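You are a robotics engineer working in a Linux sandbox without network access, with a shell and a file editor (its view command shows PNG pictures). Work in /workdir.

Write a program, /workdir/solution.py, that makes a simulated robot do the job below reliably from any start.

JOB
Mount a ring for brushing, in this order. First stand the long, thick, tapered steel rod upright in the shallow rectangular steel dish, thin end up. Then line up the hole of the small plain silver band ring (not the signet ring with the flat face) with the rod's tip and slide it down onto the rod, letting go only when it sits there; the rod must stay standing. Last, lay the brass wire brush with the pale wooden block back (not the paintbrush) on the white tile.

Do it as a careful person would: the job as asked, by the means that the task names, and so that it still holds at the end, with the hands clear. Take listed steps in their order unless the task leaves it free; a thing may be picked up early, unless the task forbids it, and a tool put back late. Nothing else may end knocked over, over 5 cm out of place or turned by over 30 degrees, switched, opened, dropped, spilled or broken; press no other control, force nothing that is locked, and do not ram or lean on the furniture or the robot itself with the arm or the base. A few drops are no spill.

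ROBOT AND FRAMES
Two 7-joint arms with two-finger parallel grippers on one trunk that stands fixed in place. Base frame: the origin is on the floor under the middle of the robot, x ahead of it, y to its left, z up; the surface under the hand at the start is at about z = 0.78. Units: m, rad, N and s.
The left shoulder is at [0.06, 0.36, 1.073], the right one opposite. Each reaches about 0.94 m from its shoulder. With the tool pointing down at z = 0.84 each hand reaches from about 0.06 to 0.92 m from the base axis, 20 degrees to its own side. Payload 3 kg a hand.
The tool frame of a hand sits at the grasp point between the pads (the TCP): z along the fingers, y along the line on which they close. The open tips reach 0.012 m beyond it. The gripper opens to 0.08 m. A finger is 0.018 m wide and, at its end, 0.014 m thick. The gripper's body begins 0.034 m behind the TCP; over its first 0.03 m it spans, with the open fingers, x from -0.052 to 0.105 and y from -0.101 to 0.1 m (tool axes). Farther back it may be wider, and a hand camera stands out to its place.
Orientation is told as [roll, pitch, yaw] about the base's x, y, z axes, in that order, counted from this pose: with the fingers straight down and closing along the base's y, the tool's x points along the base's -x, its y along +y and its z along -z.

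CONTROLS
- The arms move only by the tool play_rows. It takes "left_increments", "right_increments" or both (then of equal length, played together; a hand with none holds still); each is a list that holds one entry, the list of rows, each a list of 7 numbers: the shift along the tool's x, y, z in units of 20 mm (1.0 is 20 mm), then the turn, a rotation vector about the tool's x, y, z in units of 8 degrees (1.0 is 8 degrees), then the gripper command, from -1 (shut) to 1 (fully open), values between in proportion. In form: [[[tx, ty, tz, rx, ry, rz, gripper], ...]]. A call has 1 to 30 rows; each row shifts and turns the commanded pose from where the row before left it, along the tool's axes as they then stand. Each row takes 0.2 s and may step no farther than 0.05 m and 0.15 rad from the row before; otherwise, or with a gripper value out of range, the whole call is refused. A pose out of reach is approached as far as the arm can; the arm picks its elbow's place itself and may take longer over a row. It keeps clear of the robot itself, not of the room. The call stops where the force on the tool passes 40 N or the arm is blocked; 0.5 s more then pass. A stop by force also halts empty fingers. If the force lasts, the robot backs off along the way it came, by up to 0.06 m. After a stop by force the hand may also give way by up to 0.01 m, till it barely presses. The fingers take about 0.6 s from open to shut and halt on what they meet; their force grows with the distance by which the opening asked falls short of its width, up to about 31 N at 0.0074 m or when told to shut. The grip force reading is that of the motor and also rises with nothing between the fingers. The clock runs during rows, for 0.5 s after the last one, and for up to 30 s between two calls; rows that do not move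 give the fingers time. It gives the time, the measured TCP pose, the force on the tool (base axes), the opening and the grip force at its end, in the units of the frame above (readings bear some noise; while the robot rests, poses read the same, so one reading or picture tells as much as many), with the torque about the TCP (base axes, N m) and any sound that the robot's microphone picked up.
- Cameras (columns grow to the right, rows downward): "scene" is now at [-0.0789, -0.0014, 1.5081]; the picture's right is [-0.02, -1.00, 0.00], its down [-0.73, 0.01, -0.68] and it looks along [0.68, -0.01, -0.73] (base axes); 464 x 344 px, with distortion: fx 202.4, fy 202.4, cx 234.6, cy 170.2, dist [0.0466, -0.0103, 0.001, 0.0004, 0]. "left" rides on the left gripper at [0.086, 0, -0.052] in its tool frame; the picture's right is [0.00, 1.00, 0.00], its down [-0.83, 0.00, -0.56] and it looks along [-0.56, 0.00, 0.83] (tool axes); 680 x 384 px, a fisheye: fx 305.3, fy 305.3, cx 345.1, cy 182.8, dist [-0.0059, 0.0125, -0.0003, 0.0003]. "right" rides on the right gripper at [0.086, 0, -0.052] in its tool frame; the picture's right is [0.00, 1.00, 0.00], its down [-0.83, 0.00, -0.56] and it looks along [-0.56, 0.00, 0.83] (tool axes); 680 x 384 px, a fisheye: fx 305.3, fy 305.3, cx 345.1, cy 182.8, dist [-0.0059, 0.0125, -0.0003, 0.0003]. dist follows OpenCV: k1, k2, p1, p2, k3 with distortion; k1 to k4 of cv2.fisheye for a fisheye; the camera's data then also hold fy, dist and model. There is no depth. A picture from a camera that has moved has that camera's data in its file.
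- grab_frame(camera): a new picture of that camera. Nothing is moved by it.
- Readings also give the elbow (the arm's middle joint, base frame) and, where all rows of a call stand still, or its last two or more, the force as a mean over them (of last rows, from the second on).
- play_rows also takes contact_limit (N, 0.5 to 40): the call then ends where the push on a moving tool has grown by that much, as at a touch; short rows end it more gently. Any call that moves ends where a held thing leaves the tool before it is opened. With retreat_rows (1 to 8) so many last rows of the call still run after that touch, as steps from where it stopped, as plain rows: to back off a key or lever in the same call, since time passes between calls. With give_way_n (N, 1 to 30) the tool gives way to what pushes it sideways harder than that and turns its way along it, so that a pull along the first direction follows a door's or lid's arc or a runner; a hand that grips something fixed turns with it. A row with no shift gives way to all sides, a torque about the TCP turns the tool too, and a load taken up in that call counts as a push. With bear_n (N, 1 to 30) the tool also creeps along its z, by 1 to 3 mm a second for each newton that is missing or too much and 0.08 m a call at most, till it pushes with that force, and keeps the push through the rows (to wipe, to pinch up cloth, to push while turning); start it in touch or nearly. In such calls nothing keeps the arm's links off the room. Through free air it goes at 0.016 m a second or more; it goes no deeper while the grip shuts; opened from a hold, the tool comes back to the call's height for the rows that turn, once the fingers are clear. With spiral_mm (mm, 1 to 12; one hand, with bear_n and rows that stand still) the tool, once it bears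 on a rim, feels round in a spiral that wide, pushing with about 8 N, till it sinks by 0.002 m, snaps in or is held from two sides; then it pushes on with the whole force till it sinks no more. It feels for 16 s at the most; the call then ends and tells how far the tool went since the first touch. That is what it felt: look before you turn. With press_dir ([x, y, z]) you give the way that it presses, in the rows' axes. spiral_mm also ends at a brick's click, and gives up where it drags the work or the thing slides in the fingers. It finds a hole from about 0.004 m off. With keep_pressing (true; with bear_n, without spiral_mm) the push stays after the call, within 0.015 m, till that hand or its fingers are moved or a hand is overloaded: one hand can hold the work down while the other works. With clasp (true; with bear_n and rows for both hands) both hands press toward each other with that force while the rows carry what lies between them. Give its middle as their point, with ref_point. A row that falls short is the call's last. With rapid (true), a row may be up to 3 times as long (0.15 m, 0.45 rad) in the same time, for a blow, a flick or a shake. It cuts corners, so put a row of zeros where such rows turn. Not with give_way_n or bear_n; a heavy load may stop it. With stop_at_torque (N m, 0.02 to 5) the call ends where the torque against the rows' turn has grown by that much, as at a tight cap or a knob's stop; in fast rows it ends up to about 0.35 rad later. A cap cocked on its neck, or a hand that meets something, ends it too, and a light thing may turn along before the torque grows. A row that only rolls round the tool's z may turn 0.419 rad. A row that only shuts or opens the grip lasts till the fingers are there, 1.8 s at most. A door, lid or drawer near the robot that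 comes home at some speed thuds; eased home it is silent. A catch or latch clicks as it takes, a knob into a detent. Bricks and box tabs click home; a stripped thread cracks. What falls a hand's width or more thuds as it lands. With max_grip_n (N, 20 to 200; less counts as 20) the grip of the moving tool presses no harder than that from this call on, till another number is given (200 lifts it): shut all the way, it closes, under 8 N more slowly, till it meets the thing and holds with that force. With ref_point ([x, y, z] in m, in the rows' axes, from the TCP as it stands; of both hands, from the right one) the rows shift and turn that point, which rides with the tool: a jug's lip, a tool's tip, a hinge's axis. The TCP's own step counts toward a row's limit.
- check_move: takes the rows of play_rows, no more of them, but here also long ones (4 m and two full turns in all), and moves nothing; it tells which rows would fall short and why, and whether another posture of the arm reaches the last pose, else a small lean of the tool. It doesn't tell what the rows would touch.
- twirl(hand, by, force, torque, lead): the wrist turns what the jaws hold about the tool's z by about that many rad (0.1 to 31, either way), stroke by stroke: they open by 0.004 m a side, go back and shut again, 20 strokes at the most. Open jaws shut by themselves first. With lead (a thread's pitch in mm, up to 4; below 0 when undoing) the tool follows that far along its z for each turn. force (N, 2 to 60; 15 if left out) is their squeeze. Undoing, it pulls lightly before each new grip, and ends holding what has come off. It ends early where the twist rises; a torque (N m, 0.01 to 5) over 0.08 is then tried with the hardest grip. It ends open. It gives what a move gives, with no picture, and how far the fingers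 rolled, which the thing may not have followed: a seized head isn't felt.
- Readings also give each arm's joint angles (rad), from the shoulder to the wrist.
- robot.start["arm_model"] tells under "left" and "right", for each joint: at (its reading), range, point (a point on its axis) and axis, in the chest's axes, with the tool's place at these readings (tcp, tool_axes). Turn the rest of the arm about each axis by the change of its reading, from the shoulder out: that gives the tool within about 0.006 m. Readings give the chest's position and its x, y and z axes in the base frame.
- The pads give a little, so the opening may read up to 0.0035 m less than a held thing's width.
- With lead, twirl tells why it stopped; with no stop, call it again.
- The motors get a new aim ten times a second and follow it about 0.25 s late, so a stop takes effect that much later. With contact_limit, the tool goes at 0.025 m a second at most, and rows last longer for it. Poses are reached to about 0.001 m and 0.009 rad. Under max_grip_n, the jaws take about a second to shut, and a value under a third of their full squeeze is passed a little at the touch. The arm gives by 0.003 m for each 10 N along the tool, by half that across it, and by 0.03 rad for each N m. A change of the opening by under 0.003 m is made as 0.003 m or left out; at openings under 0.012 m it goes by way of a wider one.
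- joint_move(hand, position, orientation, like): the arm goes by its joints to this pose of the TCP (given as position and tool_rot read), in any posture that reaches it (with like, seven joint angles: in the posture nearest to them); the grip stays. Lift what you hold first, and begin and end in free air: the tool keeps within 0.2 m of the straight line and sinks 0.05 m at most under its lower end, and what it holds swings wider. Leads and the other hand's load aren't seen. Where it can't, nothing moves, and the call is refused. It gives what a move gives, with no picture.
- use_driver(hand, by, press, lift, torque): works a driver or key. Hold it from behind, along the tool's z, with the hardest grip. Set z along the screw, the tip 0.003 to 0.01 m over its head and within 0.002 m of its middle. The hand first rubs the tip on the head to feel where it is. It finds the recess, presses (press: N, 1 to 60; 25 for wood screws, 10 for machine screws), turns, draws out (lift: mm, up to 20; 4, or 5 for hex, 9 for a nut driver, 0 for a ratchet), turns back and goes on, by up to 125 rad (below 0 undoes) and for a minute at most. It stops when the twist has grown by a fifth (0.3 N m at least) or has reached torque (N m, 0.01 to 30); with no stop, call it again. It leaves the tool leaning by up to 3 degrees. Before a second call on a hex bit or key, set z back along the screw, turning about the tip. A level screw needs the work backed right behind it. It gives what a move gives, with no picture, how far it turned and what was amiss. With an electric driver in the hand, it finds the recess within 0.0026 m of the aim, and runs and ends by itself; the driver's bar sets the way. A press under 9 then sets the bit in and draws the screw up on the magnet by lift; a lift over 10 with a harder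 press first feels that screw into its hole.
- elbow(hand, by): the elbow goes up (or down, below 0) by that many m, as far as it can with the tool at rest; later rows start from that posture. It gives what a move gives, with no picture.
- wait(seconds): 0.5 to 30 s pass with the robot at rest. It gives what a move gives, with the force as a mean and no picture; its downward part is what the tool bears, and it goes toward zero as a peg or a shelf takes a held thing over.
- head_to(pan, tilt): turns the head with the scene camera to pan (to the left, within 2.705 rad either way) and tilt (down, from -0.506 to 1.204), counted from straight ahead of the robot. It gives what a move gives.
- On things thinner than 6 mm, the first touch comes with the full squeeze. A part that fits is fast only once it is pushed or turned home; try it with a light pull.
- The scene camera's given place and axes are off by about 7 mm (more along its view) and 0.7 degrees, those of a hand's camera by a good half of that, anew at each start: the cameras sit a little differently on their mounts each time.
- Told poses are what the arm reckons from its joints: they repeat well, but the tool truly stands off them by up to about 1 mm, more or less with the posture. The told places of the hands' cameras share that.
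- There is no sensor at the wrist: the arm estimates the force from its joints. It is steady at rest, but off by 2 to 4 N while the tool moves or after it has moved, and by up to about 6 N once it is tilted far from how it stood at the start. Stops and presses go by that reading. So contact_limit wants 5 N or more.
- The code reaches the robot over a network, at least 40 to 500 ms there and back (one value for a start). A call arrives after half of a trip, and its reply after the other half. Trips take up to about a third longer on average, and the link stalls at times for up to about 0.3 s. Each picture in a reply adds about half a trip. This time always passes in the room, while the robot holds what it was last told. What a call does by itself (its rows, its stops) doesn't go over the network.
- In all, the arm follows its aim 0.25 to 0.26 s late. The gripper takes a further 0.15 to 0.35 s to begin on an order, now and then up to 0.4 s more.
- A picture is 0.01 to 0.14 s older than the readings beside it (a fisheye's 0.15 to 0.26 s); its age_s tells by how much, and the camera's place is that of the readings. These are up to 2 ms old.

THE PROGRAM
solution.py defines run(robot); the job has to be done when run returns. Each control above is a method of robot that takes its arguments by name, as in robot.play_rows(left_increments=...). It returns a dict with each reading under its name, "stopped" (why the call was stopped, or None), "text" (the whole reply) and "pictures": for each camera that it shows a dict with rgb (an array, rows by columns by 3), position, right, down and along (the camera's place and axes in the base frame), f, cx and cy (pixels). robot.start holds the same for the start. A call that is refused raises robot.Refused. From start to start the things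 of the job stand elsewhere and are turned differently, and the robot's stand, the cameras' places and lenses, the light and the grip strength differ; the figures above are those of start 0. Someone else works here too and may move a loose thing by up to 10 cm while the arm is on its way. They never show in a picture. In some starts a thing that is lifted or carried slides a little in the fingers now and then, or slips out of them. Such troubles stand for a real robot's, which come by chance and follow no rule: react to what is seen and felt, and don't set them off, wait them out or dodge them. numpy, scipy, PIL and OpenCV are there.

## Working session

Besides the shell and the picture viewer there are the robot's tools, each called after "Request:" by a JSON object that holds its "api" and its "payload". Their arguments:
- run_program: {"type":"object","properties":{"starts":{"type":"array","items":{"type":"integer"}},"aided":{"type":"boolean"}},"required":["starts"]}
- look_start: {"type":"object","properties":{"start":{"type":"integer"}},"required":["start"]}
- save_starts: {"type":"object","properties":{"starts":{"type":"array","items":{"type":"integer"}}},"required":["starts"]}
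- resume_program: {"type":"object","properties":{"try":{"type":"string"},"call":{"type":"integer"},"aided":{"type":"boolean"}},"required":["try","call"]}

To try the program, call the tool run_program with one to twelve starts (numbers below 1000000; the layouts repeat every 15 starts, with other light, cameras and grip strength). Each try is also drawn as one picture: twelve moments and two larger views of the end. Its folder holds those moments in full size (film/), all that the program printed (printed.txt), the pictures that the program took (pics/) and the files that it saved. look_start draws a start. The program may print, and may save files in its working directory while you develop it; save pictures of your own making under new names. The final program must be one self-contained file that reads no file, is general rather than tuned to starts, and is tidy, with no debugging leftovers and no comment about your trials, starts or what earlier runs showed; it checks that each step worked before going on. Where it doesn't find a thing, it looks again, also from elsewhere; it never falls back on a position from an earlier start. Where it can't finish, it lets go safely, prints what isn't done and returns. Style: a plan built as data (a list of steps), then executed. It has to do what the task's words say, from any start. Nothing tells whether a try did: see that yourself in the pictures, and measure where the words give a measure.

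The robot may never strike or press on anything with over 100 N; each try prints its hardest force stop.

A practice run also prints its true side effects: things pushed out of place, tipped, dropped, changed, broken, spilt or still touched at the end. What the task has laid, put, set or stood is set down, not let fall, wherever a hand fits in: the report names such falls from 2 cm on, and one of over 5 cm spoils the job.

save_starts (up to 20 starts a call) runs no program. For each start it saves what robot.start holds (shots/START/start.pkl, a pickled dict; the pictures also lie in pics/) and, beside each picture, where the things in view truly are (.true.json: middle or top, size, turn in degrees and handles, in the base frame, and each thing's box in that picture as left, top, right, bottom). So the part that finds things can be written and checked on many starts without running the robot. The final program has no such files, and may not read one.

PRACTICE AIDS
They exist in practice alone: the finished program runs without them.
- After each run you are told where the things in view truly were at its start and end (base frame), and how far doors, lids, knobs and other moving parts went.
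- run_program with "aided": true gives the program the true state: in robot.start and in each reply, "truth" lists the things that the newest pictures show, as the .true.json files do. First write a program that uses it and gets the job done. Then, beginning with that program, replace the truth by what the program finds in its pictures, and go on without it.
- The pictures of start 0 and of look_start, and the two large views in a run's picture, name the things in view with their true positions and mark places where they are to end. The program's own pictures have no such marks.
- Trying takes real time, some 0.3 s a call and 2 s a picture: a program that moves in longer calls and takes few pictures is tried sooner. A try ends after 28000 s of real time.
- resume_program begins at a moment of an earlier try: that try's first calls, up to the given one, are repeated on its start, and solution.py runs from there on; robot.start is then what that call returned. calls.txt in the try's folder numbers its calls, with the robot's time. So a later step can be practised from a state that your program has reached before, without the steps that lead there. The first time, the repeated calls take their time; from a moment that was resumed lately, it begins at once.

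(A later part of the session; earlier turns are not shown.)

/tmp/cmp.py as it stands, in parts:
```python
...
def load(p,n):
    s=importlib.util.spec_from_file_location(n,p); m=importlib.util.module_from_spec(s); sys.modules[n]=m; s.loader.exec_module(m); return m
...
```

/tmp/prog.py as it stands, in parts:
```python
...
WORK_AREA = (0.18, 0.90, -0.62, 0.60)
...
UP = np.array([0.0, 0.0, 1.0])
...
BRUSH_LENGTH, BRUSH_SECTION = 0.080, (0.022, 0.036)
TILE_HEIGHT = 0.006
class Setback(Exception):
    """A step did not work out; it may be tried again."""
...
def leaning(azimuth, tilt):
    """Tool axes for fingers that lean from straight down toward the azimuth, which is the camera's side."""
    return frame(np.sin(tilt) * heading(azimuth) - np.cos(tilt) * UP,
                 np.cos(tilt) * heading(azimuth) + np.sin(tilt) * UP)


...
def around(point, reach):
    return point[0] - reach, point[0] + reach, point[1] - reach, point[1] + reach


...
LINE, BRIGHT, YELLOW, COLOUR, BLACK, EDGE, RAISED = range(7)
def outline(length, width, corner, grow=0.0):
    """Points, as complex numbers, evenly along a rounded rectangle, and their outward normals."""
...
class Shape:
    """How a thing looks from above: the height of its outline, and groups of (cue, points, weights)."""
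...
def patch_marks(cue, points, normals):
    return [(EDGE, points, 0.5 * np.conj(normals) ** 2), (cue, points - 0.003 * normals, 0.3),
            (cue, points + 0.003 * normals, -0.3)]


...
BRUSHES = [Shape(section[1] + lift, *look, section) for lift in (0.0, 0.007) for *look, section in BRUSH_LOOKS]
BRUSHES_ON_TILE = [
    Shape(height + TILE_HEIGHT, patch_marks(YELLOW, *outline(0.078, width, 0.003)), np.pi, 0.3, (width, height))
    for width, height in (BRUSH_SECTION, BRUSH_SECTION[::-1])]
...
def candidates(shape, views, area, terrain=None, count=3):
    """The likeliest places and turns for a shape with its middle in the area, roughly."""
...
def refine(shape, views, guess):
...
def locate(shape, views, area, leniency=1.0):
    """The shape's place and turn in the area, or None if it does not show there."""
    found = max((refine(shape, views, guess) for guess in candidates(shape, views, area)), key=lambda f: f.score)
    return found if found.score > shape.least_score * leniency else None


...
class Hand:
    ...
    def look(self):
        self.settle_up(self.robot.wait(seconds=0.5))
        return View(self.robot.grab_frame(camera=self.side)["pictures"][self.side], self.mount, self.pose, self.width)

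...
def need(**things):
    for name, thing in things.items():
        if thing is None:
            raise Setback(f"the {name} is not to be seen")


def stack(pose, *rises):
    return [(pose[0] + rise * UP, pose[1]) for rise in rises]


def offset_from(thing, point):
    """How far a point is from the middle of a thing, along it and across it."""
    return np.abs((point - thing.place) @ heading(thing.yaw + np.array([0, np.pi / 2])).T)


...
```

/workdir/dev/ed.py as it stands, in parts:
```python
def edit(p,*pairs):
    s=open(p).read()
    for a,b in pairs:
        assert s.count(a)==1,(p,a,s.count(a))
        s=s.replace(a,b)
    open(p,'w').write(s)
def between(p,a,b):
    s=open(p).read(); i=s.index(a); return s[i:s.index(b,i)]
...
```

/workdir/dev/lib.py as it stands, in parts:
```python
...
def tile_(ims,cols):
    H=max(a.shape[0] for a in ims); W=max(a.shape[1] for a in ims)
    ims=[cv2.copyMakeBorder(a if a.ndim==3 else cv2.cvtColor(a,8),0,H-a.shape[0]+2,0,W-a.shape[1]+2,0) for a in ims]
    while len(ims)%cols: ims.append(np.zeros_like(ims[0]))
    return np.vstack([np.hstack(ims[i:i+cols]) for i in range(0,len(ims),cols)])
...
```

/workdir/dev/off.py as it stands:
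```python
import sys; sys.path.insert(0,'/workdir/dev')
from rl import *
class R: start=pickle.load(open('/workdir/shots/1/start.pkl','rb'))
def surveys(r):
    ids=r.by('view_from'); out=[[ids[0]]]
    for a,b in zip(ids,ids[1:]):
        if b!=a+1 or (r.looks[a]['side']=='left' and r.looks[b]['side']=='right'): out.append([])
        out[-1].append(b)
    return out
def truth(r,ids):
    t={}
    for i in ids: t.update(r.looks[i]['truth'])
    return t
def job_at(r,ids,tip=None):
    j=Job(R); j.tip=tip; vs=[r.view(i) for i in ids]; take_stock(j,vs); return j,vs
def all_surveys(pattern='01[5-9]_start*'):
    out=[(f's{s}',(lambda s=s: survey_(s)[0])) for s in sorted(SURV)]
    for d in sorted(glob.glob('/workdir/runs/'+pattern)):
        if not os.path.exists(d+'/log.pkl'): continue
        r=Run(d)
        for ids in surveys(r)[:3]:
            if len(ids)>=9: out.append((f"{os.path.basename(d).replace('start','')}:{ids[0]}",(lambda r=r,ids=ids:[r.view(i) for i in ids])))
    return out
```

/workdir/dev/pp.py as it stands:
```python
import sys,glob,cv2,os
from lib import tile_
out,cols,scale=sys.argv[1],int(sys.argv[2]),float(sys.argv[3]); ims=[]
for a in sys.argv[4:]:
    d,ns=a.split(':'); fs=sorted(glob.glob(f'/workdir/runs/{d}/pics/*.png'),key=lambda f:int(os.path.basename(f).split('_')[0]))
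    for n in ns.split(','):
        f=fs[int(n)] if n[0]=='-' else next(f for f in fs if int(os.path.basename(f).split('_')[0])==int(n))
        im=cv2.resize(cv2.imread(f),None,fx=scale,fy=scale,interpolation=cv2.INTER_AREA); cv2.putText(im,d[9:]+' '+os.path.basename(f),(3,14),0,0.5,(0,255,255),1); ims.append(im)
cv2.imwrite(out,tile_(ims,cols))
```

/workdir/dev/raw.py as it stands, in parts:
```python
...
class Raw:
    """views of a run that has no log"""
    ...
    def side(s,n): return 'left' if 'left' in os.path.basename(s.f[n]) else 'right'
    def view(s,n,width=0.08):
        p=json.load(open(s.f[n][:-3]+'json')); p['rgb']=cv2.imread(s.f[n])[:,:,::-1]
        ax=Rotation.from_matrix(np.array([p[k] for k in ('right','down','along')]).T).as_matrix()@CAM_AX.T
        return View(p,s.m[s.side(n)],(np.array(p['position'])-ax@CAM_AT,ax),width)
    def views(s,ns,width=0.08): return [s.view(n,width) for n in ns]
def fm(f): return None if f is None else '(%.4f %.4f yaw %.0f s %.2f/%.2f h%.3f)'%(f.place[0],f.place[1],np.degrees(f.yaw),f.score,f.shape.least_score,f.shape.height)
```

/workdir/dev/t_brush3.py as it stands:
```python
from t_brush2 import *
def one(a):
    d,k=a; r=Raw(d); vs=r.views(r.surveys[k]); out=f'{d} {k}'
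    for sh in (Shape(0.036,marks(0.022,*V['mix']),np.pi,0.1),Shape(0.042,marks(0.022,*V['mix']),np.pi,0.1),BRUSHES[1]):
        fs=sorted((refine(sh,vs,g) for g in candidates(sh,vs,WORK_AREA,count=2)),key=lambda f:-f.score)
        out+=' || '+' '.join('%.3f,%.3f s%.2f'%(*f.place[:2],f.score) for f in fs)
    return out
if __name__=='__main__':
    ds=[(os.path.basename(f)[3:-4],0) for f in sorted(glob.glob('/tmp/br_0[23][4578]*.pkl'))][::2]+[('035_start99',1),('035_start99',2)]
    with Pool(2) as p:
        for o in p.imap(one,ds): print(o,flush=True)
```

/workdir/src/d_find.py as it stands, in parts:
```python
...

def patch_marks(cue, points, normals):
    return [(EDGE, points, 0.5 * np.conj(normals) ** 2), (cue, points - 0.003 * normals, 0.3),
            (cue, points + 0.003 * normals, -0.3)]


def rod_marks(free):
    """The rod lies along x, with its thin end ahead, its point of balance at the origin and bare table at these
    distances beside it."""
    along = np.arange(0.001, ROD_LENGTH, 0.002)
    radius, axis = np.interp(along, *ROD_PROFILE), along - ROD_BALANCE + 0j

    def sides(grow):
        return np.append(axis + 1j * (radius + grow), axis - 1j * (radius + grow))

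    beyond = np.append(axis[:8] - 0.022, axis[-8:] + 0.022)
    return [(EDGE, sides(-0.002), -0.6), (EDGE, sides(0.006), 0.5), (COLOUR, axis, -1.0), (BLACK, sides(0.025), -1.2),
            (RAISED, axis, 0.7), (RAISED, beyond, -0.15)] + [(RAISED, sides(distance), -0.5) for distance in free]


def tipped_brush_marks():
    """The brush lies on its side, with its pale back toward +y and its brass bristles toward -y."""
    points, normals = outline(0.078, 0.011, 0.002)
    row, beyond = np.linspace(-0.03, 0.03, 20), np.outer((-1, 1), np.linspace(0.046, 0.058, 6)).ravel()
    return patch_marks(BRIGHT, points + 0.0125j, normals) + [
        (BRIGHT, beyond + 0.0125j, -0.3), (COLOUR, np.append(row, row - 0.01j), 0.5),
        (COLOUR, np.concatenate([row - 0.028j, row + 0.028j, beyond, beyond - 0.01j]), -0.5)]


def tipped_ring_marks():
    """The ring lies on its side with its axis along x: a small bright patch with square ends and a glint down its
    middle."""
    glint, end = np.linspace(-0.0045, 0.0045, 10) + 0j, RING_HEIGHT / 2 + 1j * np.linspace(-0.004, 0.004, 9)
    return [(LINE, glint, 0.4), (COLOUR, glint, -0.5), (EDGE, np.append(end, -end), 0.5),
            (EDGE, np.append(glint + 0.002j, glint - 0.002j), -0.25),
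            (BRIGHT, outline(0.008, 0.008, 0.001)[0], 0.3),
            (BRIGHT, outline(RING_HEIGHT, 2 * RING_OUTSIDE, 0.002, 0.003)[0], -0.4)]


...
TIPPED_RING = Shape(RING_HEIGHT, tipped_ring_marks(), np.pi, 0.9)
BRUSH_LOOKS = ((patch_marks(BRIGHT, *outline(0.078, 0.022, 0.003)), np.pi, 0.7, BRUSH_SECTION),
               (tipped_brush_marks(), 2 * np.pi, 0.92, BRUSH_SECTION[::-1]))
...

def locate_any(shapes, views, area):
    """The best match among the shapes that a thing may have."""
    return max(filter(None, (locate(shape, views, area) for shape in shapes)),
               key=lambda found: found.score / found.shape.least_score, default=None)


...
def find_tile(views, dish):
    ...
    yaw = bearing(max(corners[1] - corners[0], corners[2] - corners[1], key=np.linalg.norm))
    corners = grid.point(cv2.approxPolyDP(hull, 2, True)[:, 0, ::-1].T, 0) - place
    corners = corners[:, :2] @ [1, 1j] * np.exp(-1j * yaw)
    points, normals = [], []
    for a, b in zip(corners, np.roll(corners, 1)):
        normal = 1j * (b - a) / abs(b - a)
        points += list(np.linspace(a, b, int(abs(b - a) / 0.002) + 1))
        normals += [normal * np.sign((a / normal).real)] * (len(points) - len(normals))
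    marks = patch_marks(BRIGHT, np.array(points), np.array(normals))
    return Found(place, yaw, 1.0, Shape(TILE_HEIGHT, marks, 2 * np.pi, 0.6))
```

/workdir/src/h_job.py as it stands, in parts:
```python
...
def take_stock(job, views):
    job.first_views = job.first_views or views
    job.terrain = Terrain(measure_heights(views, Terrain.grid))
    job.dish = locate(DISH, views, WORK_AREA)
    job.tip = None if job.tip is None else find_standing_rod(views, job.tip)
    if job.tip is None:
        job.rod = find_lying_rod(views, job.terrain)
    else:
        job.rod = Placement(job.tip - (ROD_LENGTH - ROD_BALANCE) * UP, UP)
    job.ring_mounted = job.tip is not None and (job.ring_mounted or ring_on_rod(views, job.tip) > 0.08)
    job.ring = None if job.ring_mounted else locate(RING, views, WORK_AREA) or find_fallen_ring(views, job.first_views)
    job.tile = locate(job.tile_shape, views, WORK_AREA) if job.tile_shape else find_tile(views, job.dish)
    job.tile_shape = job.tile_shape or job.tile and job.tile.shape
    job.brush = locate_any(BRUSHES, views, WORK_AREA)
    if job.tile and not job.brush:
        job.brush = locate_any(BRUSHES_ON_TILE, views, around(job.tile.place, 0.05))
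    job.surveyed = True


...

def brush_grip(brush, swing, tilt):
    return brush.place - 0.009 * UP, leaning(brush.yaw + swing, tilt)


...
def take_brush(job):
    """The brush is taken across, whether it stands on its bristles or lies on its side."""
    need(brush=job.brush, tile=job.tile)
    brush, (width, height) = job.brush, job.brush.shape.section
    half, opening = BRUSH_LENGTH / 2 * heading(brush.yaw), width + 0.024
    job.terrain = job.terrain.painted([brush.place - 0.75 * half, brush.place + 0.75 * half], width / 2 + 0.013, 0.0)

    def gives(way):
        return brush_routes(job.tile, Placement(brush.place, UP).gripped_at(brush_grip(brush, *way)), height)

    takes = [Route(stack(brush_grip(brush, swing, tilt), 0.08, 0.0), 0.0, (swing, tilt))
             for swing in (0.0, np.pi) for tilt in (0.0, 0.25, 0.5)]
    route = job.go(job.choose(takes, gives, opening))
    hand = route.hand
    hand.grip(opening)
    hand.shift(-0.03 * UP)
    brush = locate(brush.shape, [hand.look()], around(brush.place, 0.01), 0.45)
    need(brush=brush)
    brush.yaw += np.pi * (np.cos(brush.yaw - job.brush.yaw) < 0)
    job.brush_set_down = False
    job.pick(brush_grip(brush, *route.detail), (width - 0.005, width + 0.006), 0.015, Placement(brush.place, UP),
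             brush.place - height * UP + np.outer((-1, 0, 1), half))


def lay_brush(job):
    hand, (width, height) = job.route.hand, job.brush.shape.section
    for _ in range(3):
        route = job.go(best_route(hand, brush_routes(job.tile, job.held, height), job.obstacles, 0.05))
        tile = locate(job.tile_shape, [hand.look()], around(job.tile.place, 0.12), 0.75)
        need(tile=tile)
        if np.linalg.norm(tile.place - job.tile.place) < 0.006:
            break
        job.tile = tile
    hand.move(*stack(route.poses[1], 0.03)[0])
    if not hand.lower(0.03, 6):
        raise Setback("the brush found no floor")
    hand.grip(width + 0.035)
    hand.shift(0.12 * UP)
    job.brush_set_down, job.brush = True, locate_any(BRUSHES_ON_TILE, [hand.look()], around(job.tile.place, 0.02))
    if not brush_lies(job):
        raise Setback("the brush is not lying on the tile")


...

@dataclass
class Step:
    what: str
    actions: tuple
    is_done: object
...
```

```bash
cd /workdir && time dev/py dev/t_brush3.py; grep -n "brushes\|look.*take_brush\|look.*lay_brush" runs/017_start38/log.txt | cut -c1-200 | tail -30
```

```text
024_start64 0 || 0.240,-0.223 s1.02 0.438,-0.541 s0.63 || 0.438,-0.538 s0.64 0.242,-0.225 s0.61 || 0.374,0.366 s0.79 0.197,0.463 s0.69
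024_start66 0 || 0.409,-0.307 s1.05 0.438,-0.542 s0.65 || 0.438,-0.539 s0.64 0.409,-0.306 s0.55 || 0.374,0.370 s0.82 0.229,-0.335 s0.70
024_start68 0 || 0.254,-0.222 s1.02 0.440,-0.542 s0.62 || 0.441,-0.538 s0.64 0.256,-0.223 s0.56 || 0.189,-0.413 s0.86 0.376,0.371 s0.79
025_start70 0 || 0.397,-0.302 s1.02 0.439,-0.542 s0.64 || 0.439,-0.539 s0.64 0.396,-0.302 s0.59 || 0.374,0.370 s0.81 0.213,-0.416 s0.76
025_start72 0 || 0.241,-0.224 s1.00 0.438,-0.561 s0.65 || 0.439,-0.560 s0.64 0.242,-0.226 s0.63 || 0.374,0.369 s0.81 0.187,0.489 s0.71
027_start84 0 || 0.241,-0.224 s1.05 0.439,-0.542 s0.66 || 0.439,-0.540 s0.65 0.243,-0.226 s0.61 || 0.375,0.370 s0.77 0.230,-0.337 s0.70
027_start86 0 || 0.389,-0.350 s1.07 0.439,-0.540 s0.62 || 0.388,-0.349 s0.70 0.440,-0.536 s0.61 || 0.374,0.371 s0.74 0.229,-0.363 s0.66
027_start88 0 || 0.373,-0.305 s1.03 0.439,-0.542 s0.65 || 0.439,-0.539 s0.64 0.373,-0.305 s0.64 || 0.188,0.487 s0.79 0.374,0.370 s0.76
028_start90 0 || 0.241,-0.223 s1.04 0.438,-0.541 s0.63 || 0.439,-0.538 s0.65 0.242,-0.225 s0.60 || 0.375,0.370 s0.81 0.274,-0.434 s0.73
028_start92 0 || 0.240,-0.213 s1.02 0.439,-0.543 s0.65 || 0.439,-0.540 s0.65 0.242,-0.214 s0.56 || 0.376,0.370 s0.82 0.214,-0.421 s0.80
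034_start94 0 || 0.242,-0.222 s1.02 0.441,-0.562 s0.62 || 0.441,-0.558 s0.63 0.245,-0.223 s0.55 || 0.374,0.371 s0.76 0.231,-0.336 s0.70
034_start96 0 || 0.409,-0.306 s1.05 0.438,-0.561 s0.63 || 0.409,-0.306 s0.68 0.439,-0.538 s0.64 || 0.375,0.369 s0.77 0.212,-0.416 s0.73
034_start98 0 || 0.254,-0.221 s1.06 0.441,-0.542 s0.65 || 0.441,-0.539 s0.64 0.254,-0.220 s0.55 || 0.376,0.371 s0.78 0.189,0.490 s0.72
035_start101 0 || 0.390,-0.352 s1.06 0.441,-0.542 s0.65 || 0.440,-0.538 s0.62 0.389,-0.350 s0.61 || 0.375,0.370 s0.76 0.182,0.478 s0.71
035_start103 0 || 0.375,-0.305 s1.02 0.441,-0.541 s0.65 || 0.441,-0.539 s0.62 0.375,-0.305 s0.60 || 0.376,0.372 s0.80 0.184,0.477 s0.74
035_start99 1 || 0.437,-0.540 s0.61 0.371,-0.501 s0.40 || 0.437,-0.556 s0.63 0.375,-0.499 s0.42 || 0.252,-0.214 s1.40 0.373,0.370 s0.78
035_start99 2 || 0.438,-0.543 s0.61 0.367,0.364 s0.41 || 0.439,-0.540 s0.63 0.363,0.363 s0.43 || 0.253,-0.214 s1.37 0.373,0.369 s0.74
8:   locate brushes0 -> Found([ 0.2522 -0.2228  0.816 ] yaw5.5 s1.00) 5.4s
9:   locate brushes1 -> None 8.2s
10:   locate brushes2 -> None 6.2s
11:   locate brushes3 -> None 9.3s
25:   locate brushes0 -> Found([ 0.2521 -0.2229  0.816 ] yaw5.5 s1.01) 2.7s
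26:   locate brushes1 -> None 3.5s
27:   locate brushes2 -> None 2.7s
28:   locate brushes3 -> None 3.7s
65:  look 52 call 288 take_brush [ 0.2522 -0.2228  0.8572] w 0.046 {'brush': ([0.251, -0.221, 0.798], 0, -175.0)}
66:   locate brushes0 -> Found([ 0.253  -0.2214  0.816 ] yaw4.5 s0.69) 0.1s
76:   locate brushes0 -> None 2.2s
77:   locate brushes1 -> Found([ 0.2633 -0.1381  0.802 ] yaw43.4 s1.26) 3.4s
78:   locate brushes2 -> None 2.4s
79:   locate brushes3 -> Found([ 0.266  -0.1374  0.809 ] yaw45.0 s1.14) 3.5s
81:  look 71 call 391 take_brush [ 0.2633 -0.1377  0.8427] w 0.0601 {'brush': ([0.262, -0.138, 0.795], 90, -135.0)}
82:   locate brushes1 -> Found([ 0.2625 -0.1389  0.802 ] yaw44.0 s1.32) 0.1s
84:  look 72 call 401 lay_brush [0.2989 0.1456 0.8706] w 0.0361 {'brush': ([0.294, 0.145, 0.87], 90, 4.0)}
87:  look 73 call 407 lay_brush [0.2975 0.1456 0.9209] w 0.0711 {'brush': ([0.294, 0.145, 0.799], 93, 3.0)}
88:   locate brushes_on_tile0 -> Found([0.2924 0.1483 0.822 ] yaw2.1 s0.46) 0.1s
89:   locate brushes_on_tile1 -> Found([0.2845 0.1427 0.808 ] yaw2.4 s0.55) 0.1s
real	1m13.992s
user	2m8.247s
sys	0m6.504s
```

```bash
cd /workdir && cat dev/ed.py && cat > /tmp/t.py <<'EOF'
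import sys; sys.path.insert(0,'/workdir/dev')
from raw import *
r=Run('017_start38'); r9=Raw('035_start99')
def tm(we,wb,wy,wc):
    p,n=outline(0.078,0.011,0.002); p=p+0.0125j
    row,beyond=np.linspace(-0.03,0.03,20),np.outer((-1,1),np.linspace(0.046,0.058,6)).ravel()
    return [(EDGE,p,we*np.conj(n)**2),(BRIGHT,p-0.003*n,wb),(BRIGHT,p+0.003*n,-wb),(BRIGHT,beyond+0.0125j,-wb),
      (YELLOW,np.append(row,row-0.01j),wy),(YELLOW,np.concatenate([row-0.025j,beyond,beyond-0.01j]),-wy),
      (COLOUR,np.append(row,row-0.01j),wc),(COLOUR,np.concatenate([row-0.028j,row+0.028j,beyond,beyond-0.01j]),-wc)]
cases=[('close',[r.view(71)],0.022,around((0.262,-0.138),0.1)),('tile',[r.view(73)],0.028,around((0.298,0.147),0.05)),('surv',r9.views(r9.surveys[1]),0.022,WORK_AREA),('surv0',r9.views(r9.surveys[0]),0.022,WORK_AREA)]
for w in ((0.5,0.3,0,0.5),(0.7,0.15,0,0.5),(0.7,0.15,0.2,0.5),(0.8,0.1,0.1,0.5)):
    for name,vs,h,area in cases:
        sh=Shape(h,tm(*w),2*np.pi,0.1)
        fs=sorted((refine(sh,vs,g) for g in candidates(sh,vs,area,count=2)),key=lambda f:-f.score)
        print(w,name,[fm(f) for f in fs])
cv2.imwrite('/tmp/a.png',tile_([r.bgr(71),r.bgr(73)],2))
EOF
dev/py /tmp/t.py
```

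```text
def edit(p,*pairs):
    s=open(p).read()
    for a,b in pairs:
        assert s.count(a)==1,(p,a,s.count(a))
        s=s.replace(a,b)
    open(p,'w').write(s)
def between(p,a,b):
    s=open(p).read(); i=s.index(a); return s[i:s.index(b,i)]
A,B,C,D,E,F,G,J=('/workdir/src/'+n+'.py' for n in 'a_head b_view c_height d_find e_fit f_arm g_hand h_job'.split())
(0.5, 0.3, 0, 0.5) close ['(0.2624 -0.1389 yaw 44 s 1.32/0.10 h0.022)', '(0.3317 -0.2187 yaw 11 s 0.76/0.10 h0.022)']
(0.5, 0.3, 0, 0.5) tile ['(0.2920 0.1582 yaw 3 s 1.22/0.10 h0.028)', '(0.3363 0.1956 yaw 279 s 0.57/0.10 h0.028)']
(0.5, 0.3, 0, 0.5) surv ['(0.2520 -0.2141 yaw 32 s 1.40/0.10 h0.022)', '(0.3731 0.3698 yaw 104 s 0.78/0.10 h0.022)']
(0.5, 0.3, 0, 0.5) surv0 ['(0.1864 -0.4138 yaw 269 s 0.79/0.10 h0.022)', '(0.3734 0.3700 yaw 104 s 0.79/0.10 h0.022)']
(0.7, 0.15, 0, 0.5) close ['(0.2617 -0.1399 yaw 44 s 1.25/0.10 h0.022)', '(0.3314 -0.2187 yaw 11 s 0.62/0.10 h0.022)']
(0.7, 0.15, 0, 0.5) tile ['(0.2921 0.1583 yaw 3 s 1.11/0.10 h0.028)', '(0.3386 0.1089 yaw 275 s 0.40/0.10 h0.028)']
(0.7, 0.15, 0, 0.5) surv ['(0.2521 -0.2142 yaw 32 s 1.28/0.10 h0.022)', '(0.3729 0.3700 yaw 104 s 0.66/0.10 h0.022)']
(0.7, 0.15, 0, 0.5) surv0 ['(0.2128 -0.4112 yaw 88 s 0.72/0.10 h0.022)', '(0.3732 0.3702 yaw 105 s 0.66/0.10 h0.022)']
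(0.7, 0.15, 0.2, 0.5) close ['(0.2629 -0.1390 yaw 44 s 1.38/0.10 h0.022)', '(0.3098 -0.0825 yaw 218 s 0.68/0.10 h0.022)']
(0.7, 0.15, 0.2, 0.5) tile ['(0.2916 0.1582 yaw 3 s 1.23/0.10 h0.028)', '(0.3386 0.1079 yaw 275 s 0.49/0.10 h0.028)']
(0.7, 0.15, 0.2, 0.5) surv ['(0.2522 -0.2141 yaw 32 s 1.40/0.10 h0.022)', '(0.4418 0.2541 yaw 100 s 0.66/0.10 h0.022)']
(0.7, 0.15, 0.2, 0.5) surv0 ['(0.2278 -0.4004 yaw 83 s 0.68/0.10 h0.022)', '(0.4468 0.2485 yaw 87 s 0.68/0.10 h0.022)']
(0.8, 0.1, 0.1, 0.5) close ['(0.2628 -0.1391 yaw 44 s 1.33/0.10 h0.022)', '(0.3081 -0.0797 yaw 219 s 0.62/0.10 h0.022)']
(0.8, 0.1, 0.1, 0.5) tile ['(0.2922 0.1584 yaw 3 s 1.16/0.10 h0.028)', '(0.3503 0.1713 yaw 266 s 0.62/0.10 h0.028)']
(0.8, 0.1, 0.1, 0.5) surv ['(0.2522 -0.2142 yaw 32 s 1.33/0.10 h0.022)', '(0.4455 0.2469 yaw 87 s 0.64/0.10 h0.022)']
(0.8, 0.1, 0.1, 0.5) surv0 ['(0.3705 0.3462 yaw 106 s 0.65/0.10 h0.022)', '(0.4467 0.2485 yaw 87 s 0.64/0.10 h0.022)']
```

View /tmp/a.png

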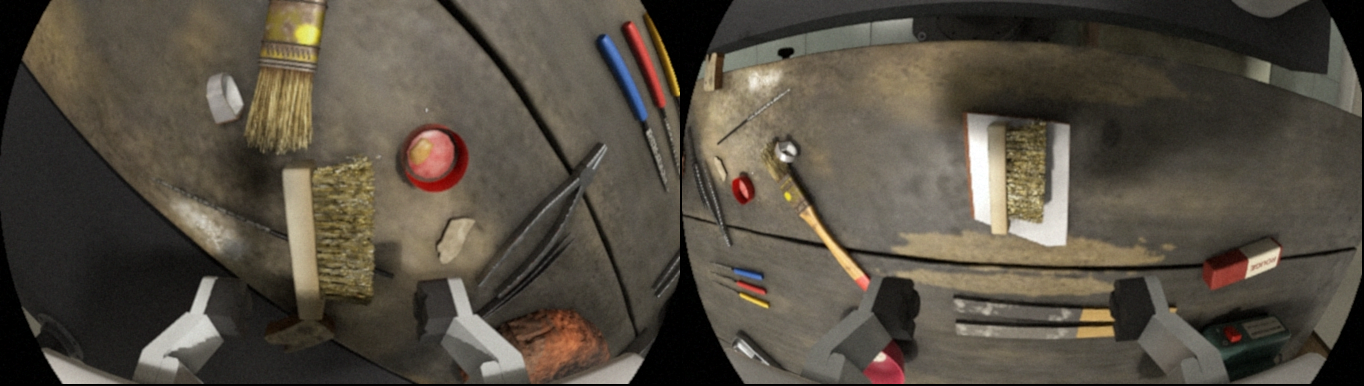

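```bash
cd /workdir && cat > /tmp/t.py <<'EOF'
import sys; sys.path.insert(0,'/workdir/dev')
from raw import *
r=Run('017_start38'); r9=Raw('035_start99')
def tm(we,wb,wy,wc):
    p,n=outline(0.078,0.011,0.002); p=p+0.0125j
    row,beyond=np.linspace(-0.03,0.03,20),np.outer((-1,1),np.linspace(0.046,0.058,6)).ravel()
    return [(EDGE,p,we*np.conj(n)**2),(BRIGHT,p-0.003*n,wb),(BRIGHT,p+0.003*n,-wb),(BRIGHT,beyond+0.0125j,-wb),
      (YELLOW,row+0.015j,wy),(YELLOW,row+0.022j,-wy),
      (COLOUR,np.append(row,row-0.01j),wc),(COLOUR,np.concatenate([row-0.028j,row+0.028j,beyond,beyond-0.01j]),-wc)]
cases=[('close',[r.view(71)],0.022,around((0.262,-0.138),0.1)),('tile',[r.view(73)],0.028,around((0.298,0.147),0.05)),('surv',r9.views(r9.surveys[1]),0.022,WORK_AREA),('surv38',[r.view(i) for i in surveys(r)[-1]],0.022,WORK_AREA),('surv0',r9.views(r9.surveys[0]),0.022,WORK_AREA)]
for w in ((0.7,0.15,0.15,0.5),(0.7,0.15,0.25,0.5),(0.8,0.1,0.1,0.5)):
    for name,vs,h,area in cases:
        sh=Shape(h,tm(*w),2*np.pi,0.1)
        fs=sorted((refine(sh,vs,g) for g in candidates(sh,vs,area,count=2)),key=lambda f:-f.score)
        print(w,name,[fm(f) for f in fs])
EOF
dev/py /tmp/t.py
```

```text
(0.7, 0.15, 0.15, 0.5) close ['(0.2618 -0.1397 yaw 44 s 1.15/0.10 h0.022)', '(0.3015 -0.0719 yaw 212 s 0.69/0.10 h0.022)']
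(0.7, 0.15, 0.15, 0.5) tile ['(0.2927 0.1429 yaw 183 s 1.09/0.10 h0.028)']
(0.7, 0.15, 0.15, 0.5) surv ['(0.2520 -0.2141 yaw 32 s 1.14/0.10 h0.022)', '(0.2742 -0.4347 yaw 180 s 0.79/0.10 h0.022)']
(0.7, 0.15, 0.15, 0.5) surv38 ['(0.2632 -0.1379 yaw 44 s 1.08/0.10 h0.022)', '(0.4422 0.2538 yaw 87 s 0.71/0.10 h0.022)']
(0.7, 0.15, 0.15, 0.5) surv0 ['(0.2748 -0.4350 yaw 179 s 0.79/0.10 h0.022)', '(0.2269 -0.4006 yaw 82 s 0.72/0.10 h0.022)']
(0.7, 0.15, 0.25, 0.5) close ['(0.2626 -0.1392 yaw 44 s 1.08/0.10 h0.022)', '(0.3015 -0.0719 yaw 212 s 0.83/0.10 h0.022)']
(0.7, 0.15, 0.25, 0.5) tile ['(0.2927 0.1429 yaw 182 s 1.22/0.10 h0.028)', '(0.3491 0.1861 yaw 76 s 0.67/0.10 h0.028)']
(0.7, 0.15, 0.25, 0.5) surv ['(0.2520 -0.2141 yaw 32 s 1.05/0.10 h0.022)', '(0.2740 -0.4351 yaw 180 s 0.94/0.10 h0.022)']
(0.7, 0.15, 0.25, 0.5) surv38 ['(0.2632 -0.1379 yaw 44 s 1.01/0.10 h0.022)', '(0.2792 -0.4364 yaw 179 s 0.86/0.10 h0.022)']
(0.7, 0.15, 0.25, 0.5) surv0 ['(0.2750 -0.4350 yaw 179 s 0.94/0.10 h0.022)', '(0.2489 -0.3133 yaw 79 s 0.83/0.10 h0.022)']
(0.8, 0.1, 0.1, 0.5) close ['(0.2619 -0.1398 yaw 44 s 1.20/0.10 h0.022)', '(0.3069 -0.0686 yaw 212 s 0.62/0.10 h0.022)']
(0.8, 0.1, 0.1, 0.5) tile ['(0.2921 0.1585 yaw 3 s 1.01/0.10 h0.028)', '(0.3393 0.1091 yaw 274 s 0.43/0.10 h0.028)']
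(0.8, 0.1, 0.1, 0.5) surv ['(0.2520 -0.2142 yaw 32 s 1.18/0.10 h0.022)', '(0.2739 -0.4349 yaw 180 s 0.69/0.10 h0.022)']
(0.8, 0.1, 0.1, 0.5) surv38 ['(0.2632 -0.1380 yaw 44 s 1.12/0.10 h0.022)', '(0.4423 0.2538 yaw 87 s 0.69/0.10 h0.022)']
(0.8, 0.1, 0.1, 0.5) surv0 ['(0.2750 -0.4351 yaw 179 s 0.70/0.10 h0.022)', '(0.2268 -0.4007 yaw 82 s 0.67/0.10 h0.022)']
```

```bash
cd /workdir && cat > /tmp/t.py <<'EOF'
import sys; sys.path.insert(0,'/workdir/dev')
from raw import *
r=Run('017_start38'); r9=Raw('035_start99')
def tm(we,wb,wy,wo,wc):
    p,n=outline(0.078,0.011,0.002); p=p+0.0125j
    row,beyond=np.linspace(-0.03,0.03,20),np.outer((-1,1),np.linspace(0.046,0.058,6)).ravel()
    return [(EDGE,p,we*np.conj(n)**2),(BRIGHT,p-0.003*n,wb),(BRIGHT,p+0.003*n,-wb),(BRIGHT,beyond+0.0125j,-wb),
      (YELLOW,np.concatenate([row+0.015j,row-0.012j]),wy),(YELLOW,np.concatenate([row+0.022j,row-0.024j]),-wo),
      (COLOUR,np.append(row,row-0.01j),wc),(COLOUR,np.concatenate([row-0.028j,row+0.028j,beyond,beyond-0.01j]),-wc)]
cases=[('close',[r.view(71)],0.022,around((0.262,-0.138),0.1)),('tile',[r.view(73)],0.028,around((0.298,0.147),0.05)),('surv',r9.views(r9.surveys[1]),0.022,WORK_AREA),('surv38',[r.view(i) for i in surveys(r)[-1]],0.022,WORK_AREA),('surv0',r9.views(r9.surveys[0]),0.022,WORK_AREA)]
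for w in ((0.7,0.15,0.3,0.3,0.5),(0.7,0.15,0.3,0.15,0.5),(0.7,0.1,0.25,0.25,0.5)):
    for name,vs,h,area in cases:
        sh=Shape(h,tm(*w),2*np.pi,0.1)
        fs=sorted((refine(sh,vs,g) for g in candidates(sh,vs,area,count=2)),key=lambda f:-f.score)
        print(w,name,[fm(f) for f in fs])
EOF
dev/py /tmp/t.py
```

```text
(0.7, 0.15, 0.3, 0.3, 0.5) close ['(0.2626 -0.1392 yaw 44 s 1.30/0.10 h0.022)', '(0.3091 -0.0825 yaw 217 s 0.68/0.10 h0.022)']
(0.7, 0.15, 0.3, 0.3, 0.5) tile ['(0.2918 0.1430 yaw 183 s 1.28/0.10 h0.028)', '(0.3464 0.1758 yaw 88 s 0.51/0.10 h0.028)']
(0.7, 0.15, 0.3, 0.3, 0.5) surv ['(0.2525 -0.2142 yaw 33 s 1.30/0.10 h0.022)', '(0.4415 0.2488 yaw 88 s 0.80/0.10 h0.022)']
(0.7, 0.15, 0.3, 0.3, 0.5) surv38 ['(0.2632 -0.1381 yaw 44 s 1.16/0.10 h0.022)', '(0.4412 0.2555 yaw 90 s 0.84/0.10 h0.022)']
(0.7, 0.15, 0.3, 0.3, 0.5) surv0 ['(0.2267 -0.4007 yaw 82 s 0.78/0.10 h0.022)', '(0.4392 0.2596 yaw 89 s 0.77/0.10 h0.022)']
(0.7, 0.15, 0.3, 0.15, 0.5) close ['(0.2626 -0.1392 yaw 44 s 1.25/0.10 h0.022)', '(0.3110 -0.0808 yaw 218 s 0.63/0.10 h0.022)']
(0.7, 0.15, 0.3, 0.15, 0.5) tile ['(0.2919 0.1430 yaw 183 s 1.15/0.10 h0.028)', '(0.3464 0.1758 yaw 88 s 0.48/0.10 h0.028)']
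(0.7, 0.15, 0.3, 0.15, 0.5) surv ['(0.2526 -0.2142 yaw 33 s 1.26/0.10 h0.022)', '(0.4416 0.2489 yaw 88 s 0.76/0.10 h0.022)']
(0.7, 0.15, 0.3, 0.15, 0.5) surv38 ['(0.2632 -0.1382 yaw 44 s 1.14/0.10 h0.022)', '(0.4413 0.2558 yaw 90 s 0.79/0.10 h0.022)']
(0.7, 0.15, 0.3, 0.15, 0.5) surv0 ['(0.2269 -0.4007 yaw 81 s 0.74/0.10 h0.022)', '(0.4404 0.2586 yaw 281 s 0.71/0.10 h0.022)']
(0.7, 0.1, 0.25, 0.25, 0.5) close ['(0.2626 -0.1392 yaw 44 s 1.22/0.10 h0.022)', '(0.3111 -0.0808 yaw 218 s 0.62/0.10 h0.022)']
(0.7, 0.1, 0.25, 0.25, 0.5) tile ['(0.2918 0.1430 yaw 183 s 1.20/0.10 h0.028)', '(0.3464 0.1754 yaw 75 s 0.50/0.10 h0.028)']
(0.7, 0.1, 0.25, 0.25, 0.5) surv ['(0.2525 -0.2142 yaw 33 s 1.20/0.10 h0.022)', '(0.4415 0.2488 yaw 88 s 0.74/0.10 h0.022)']
(0.7, 0.1, 0.25, 0.25, 0.5) surv38 ['(0.2632 -0.1381 yaw 44 s 1.08/0.10 h0.022)', '(0.4413 0.2559 yaw 90 s 0.79/0.10 h0.022)']
(0.7, 0.1, 0.25, 0.25, 0.5) surv0 ['(0.4391 0.2595 yaw 89 s 0.72/0.10 h0.022)', '(0.2268 -0.4005 yaw 82 s 0.72/0.10 h0.022)']
```

```bash
cd /workdir && cat > /tmp/e.py <<'EOF'
import sys; sys.path.insert(0,'/workdir/dev')
from ed import *
edit(D,(between(D,'def patch_marks','def rod_marks'),'''def patch_marks(points, normals, edge, *contrasts):
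    """An edge along an outline, and cues that are stronger within it than beyond it, each with its weight."""
    return [(EDGE, points, edge * np.conj(normals) ** 2)] + [
        (cue, points - way * 0.003 * normals, way * weight) for cue, weight in contrasts for way in (1, -1)]


'''),
(between(D,'def tipped_brush_marks','def tipped_ring_marks'),'''def brush_marks():
    """The brush stands on its bristles. Its pale back may lie in the hand's shadow, so it is mostly known by its sides
    and by where they end."""
    points, normals = outline(0.078, 0.022, 0.003)
    end, beyond = 0.039 + 1j * np.linspace(-0.008, 0.008, 8), np.linspace(0.044, 0.056, 7) + 0.011j
    return patch_marks(points, normals, 0.8, (BRIGHT, 0.1), (YELLOW, 0.1)) + [
        (EDGE, points - 0.004 * normals, -0.3 * np.conj(normals) ** 2), (EDGE, np.append(end, -end), 0.2),
        (EDGE, np.concatenate([beyond, -beyond, np.conj(beyond), -np.conj(beyond)]), 0.2)]


def tipped_brush_marks():
    """The brush lies on its side, with its pale back toward +y and its brass bristles toward -y."""
    points, normals = outline(0.078, 0.011, 0.002)
    row, beyond = np.linspace(-0.03, 0.03, 20), np.outer((-1, 1), np.linspace(0.046, 0.058, 6)).ravel()
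    return patch_marks(points + 0.0125j, normals, 0.7, (BRIGHT, 0.15)) + [
        (BRIGHT, beyond + 0.0125j, -0.15), (YELLOW, np.append(row + 0.015j, row - 0.012j), 0.3),
        (YELLOW, np.append(row + 0.022j, row - 0.024j), -0.15), (COLOUR, np.append(row, row - 0.01j), 0.5),
        (COLOUR, np.concatenate([row - 0.028j, row + 0.028j, beyond, beyond - 0.01j]), -0.5)]


'''),
(between(D,'BRUSH_LOOKS = ','\n\n@dataclass\nclass Found'),'''BRUSHES_ON_TABLE, BRUSHES_ON_TILE = (
    [Shape(BRUSH_SECTION[1] + lift, brush_marks(), np.pi, 0.78, BRUSH_SECTION),
     Shape(BRUSH_SECTION[0] + lift, tipped_brush_marks(), 2 * np.pi, 0.92, BRUSH_SECTION[::-1])]
    for lift in (0.0, TILE_HEIGHT))
'''),
("patch_marks(BRIGHT, np.array(points), np.array(normals))","patch_marks(np.array(points), np.array(normals), 0.5, (BRIGHT, 0.3))"),
("def locate_any(shapes, views, area):","def locate_any(shapes, views, area, leniency=1.0):"),
("(locate(shape, views, area) for shape in shapes)","(locate(shape, views, area, leniency) for shape in shapes)"))
edit(J,('''    job.brush = locate_any(BRUSHES, views, WORK_AREA)
    if job.tile and not job.brush:
        job.brush = locate_any(BRUSHES_ON_TILE, views, around(job.tile.place, 0.05))
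''','''    job.brush = locate_any(BRUSHES_ON_TABLE + BRUSHES_ON_TILE, views, WORK_AREA)
'''),
('''def brush_grip(brush, swing, tilt):
    return brush.place - 0.009 * UP, leaning(brush.yaw + swing, tilt)
''','''def brush_grip(brush, swing, tilt, depth):
    return brush.place - depth * UP, leaning(brush.yaw + swing, tilt)
'''),
('''    """The brush is taken across, whether it stands on its bristles or lies on its side."""
''','''    """The brush is taken across, whether it stands on its bristles or lies on its side, and as deep between the fingers
    as the things around it allow."""
'''),
('''0.08, 0.0), 0.0, (swing, tilt))
             for swing in (0.0, np.pi) for tilt in (0.0, 0.25, 0.5)]''','''0.08, 0.0), 150 * way[2], way)
             for way in product((0.0, np.pi), (0.0, 0.25, 0.5), (0.009, 0.003, -0.003))]'''),
("stack(brush_grip(brush, swing, tilt), 0.08","stack(brush_grip(brush, *way), 0.08"),
('''    brush = locate(brush.shape, [hand.look()], around(brush.place, 0.01), 0.45)
    need(brush=brush)
''','''    brush = locate(brush.shape, [hand.look()], around(brush.place, 0.11), 0.75)
    if not brush or np.linalg.norm(brush.place - job.brush.place) > 0.012:
        raise Setback("the brush is no longer where it was")
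'''),
('''    job.brush_set_down, job.brush = True, locate_any(BRUSHES_ON_TILE, [hand.look()], around(job.tile.place, 0.02))
''','''    job.brush_set_down = True
    job.brush = locate_any(BRUSHES_ON_TILE, [hand.look()], around(job.tile.place, 0.05), 0.9)
'''))
EOF
dev/py /tmp/e.py && cat > /tmp/t.py <<'EOF'
import sys; sys.path.insert(0,'/workdir/dev')
from raw import *
for f in sorted(glob.glob('/tmp/br_*.pkl')):
    d=os.path.basename(f)[3:-4]; r=Raw(d); b,t,n,n2,n1=pickle.load(open(f,'rb'))
    p=locate(BRUSHES_ON_TABLE[0],[r.view(n,0.046)],around(b.place,0.11),0.75); q=locate_any(BRUSHES_ON_TILE,[r.view(n2,0.057)],around(t.place,0.05),0.9)
    print(d[4:],'%.1f s%.2f'%(1000*np.linalg.norm(p.place-b.place),p.score),np.round(offset_from(t,q.place)*1000),'%.2f h%.3f'%(q.score,q.shape.height),end=' ;; ')
EOF
dev/py /tmp/t.py; cat runs/035_start102/printed.txt; ls runs/035_start102/pics/*.png | xargs -n1 basename | tr '\n' ' '; dev/py dev/pp.py /tmp/a.png 2 1 035_start102:318,321
```

```text
start60 1.9 s0.76 [1. 1.] 1.01 h0.042 ;; start61 0.9 s0.96 [0. 0.] 0.96 h0.042 ;; start62 0.6 s0.76 [0. 1.] 0.92 h0.042 ;; start63 0.3 s1.17 [0. 0.] 0.90 h0.042 ;; start64 0.7 s0.80 [1. 0.] 0.92 h0.042 ;; start65 1.7 s0.81 [1. 1.] 0.97 h0.042 ;; start66 0.4 s1.08 [1. 1.] 0.93 h0.042 ;; start67 1.7 s0.72 [1. 0.] 0.96 h0.042 ;; start68 2.0 s0.88 [1. 0.] 0.99 h0.042 ;; start69 1.7 s0.84 [0. 0.] 1.02 h0.042 ;; start70 1.0 s1.04 [2. 0.] 0.90 h0.042 ;; start71 0.7 s1.15 [2. 3.] 0.87 h0.042 ;; start72 0.7 s0.93 [1. 0.] 0.95 h0.042 ;; start73 0.8 s1.24 [5. 1.] 0.95 h0.042 ;; start84 0.5 s0.71 [1. 1.] 0.90 h0.042 ;; start85 0.4 s1.09 [0. 1.] 0.91 h0.042 ;; start86 0.3 s1.18 [1. 2.] 0.94 h0.042 ;; start87 2.4 s0.93 [1. 1.] 0.95 h0.042 ;; start88 0.2 s1.13 [0. 0.] 0.90 h0.042 ;; start89 1.8 s0.79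 [1. 2.] 0.99 h0.042 ;; start90 0.6 s0.91 [2. 1.] 0.96 h0.042 ;; start91 1.4 s0.76 [0. 1.] 1.00 h0.042 ;; start92 7.7 s0.69 [0. 1.] 0.92 h0.042 ;; start93 1.2 s1.17 [1. 1.] 0.95 h0.042 ;; start94 1.8 s0.77 [1. 1.] 0.95 h0.042 ;; start95 0.5 s0.85 [2. 1.] 0.95 h0.042 ;; start96 0.9 s1.19 [1. 0.] 0.97 h0.042 ;; start97 1.9 s0.81 [1. 0.] 0.99 h0.042 ;; start98 1.7 s1.04 [0. 0.] 0.92 h0.042 ;; start100 0.8 s1.02 [10.  1.] 0.92 h0.042 ;; start101 0.5 s1.17 [0. 1.] 0.98 h0.042 ;; start102 1.7 s0.83 [2. 1.] 0.94 h0.042 ;; start103 52.6 s1.02 [38.  0.] 1.04 h0.042 ;; Could not slide the ring onto the rod: the ring is not to be seen
Could not slide the ring onto the rod: the ring is not sitting on the standing rod
000_left.png 000_right.png 000_scene.png 008_right.png 013_right.png 018_right.png 022_right.png 028_right.png 033_right.png 039_right.png 044_right.png 050_right.png 061_left.png 066_left.png 071_left.png 075_left.png 081_left.png 086_left.png 092_left.png 097_left.png 103_left.png 112_left.png 116_left.png 135_left.png 140_left.png 147_left.png 153_left.png 158_left.png 162_left.png 177_right.png 185_right.png 190_right.png 194_right.png 199_right.png 204_right.png 208_right.png 213_right.png 218_right.png 222_right.png 233_left.png 237_left.png 241_left.png 246_left.png 251_left.png 255_left.png 261_left.png 265_left.png 270_left.png 282_right.png 285_right.png 301_right.png 305_right.png 308_right.png 318_right.png 321_right.png 329_right.png 333_right.png 337_right.png 342_right.png 347_right.png 351_right.png 356_right.png 360_right.png 366_right.png 375_left.png 379_left.png 383_left.png 388_left.png 393_left.png 397_left.png 402_left.png 406_left.png 412_left.png 422_left.png 435_left.png 442_left.png 
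```

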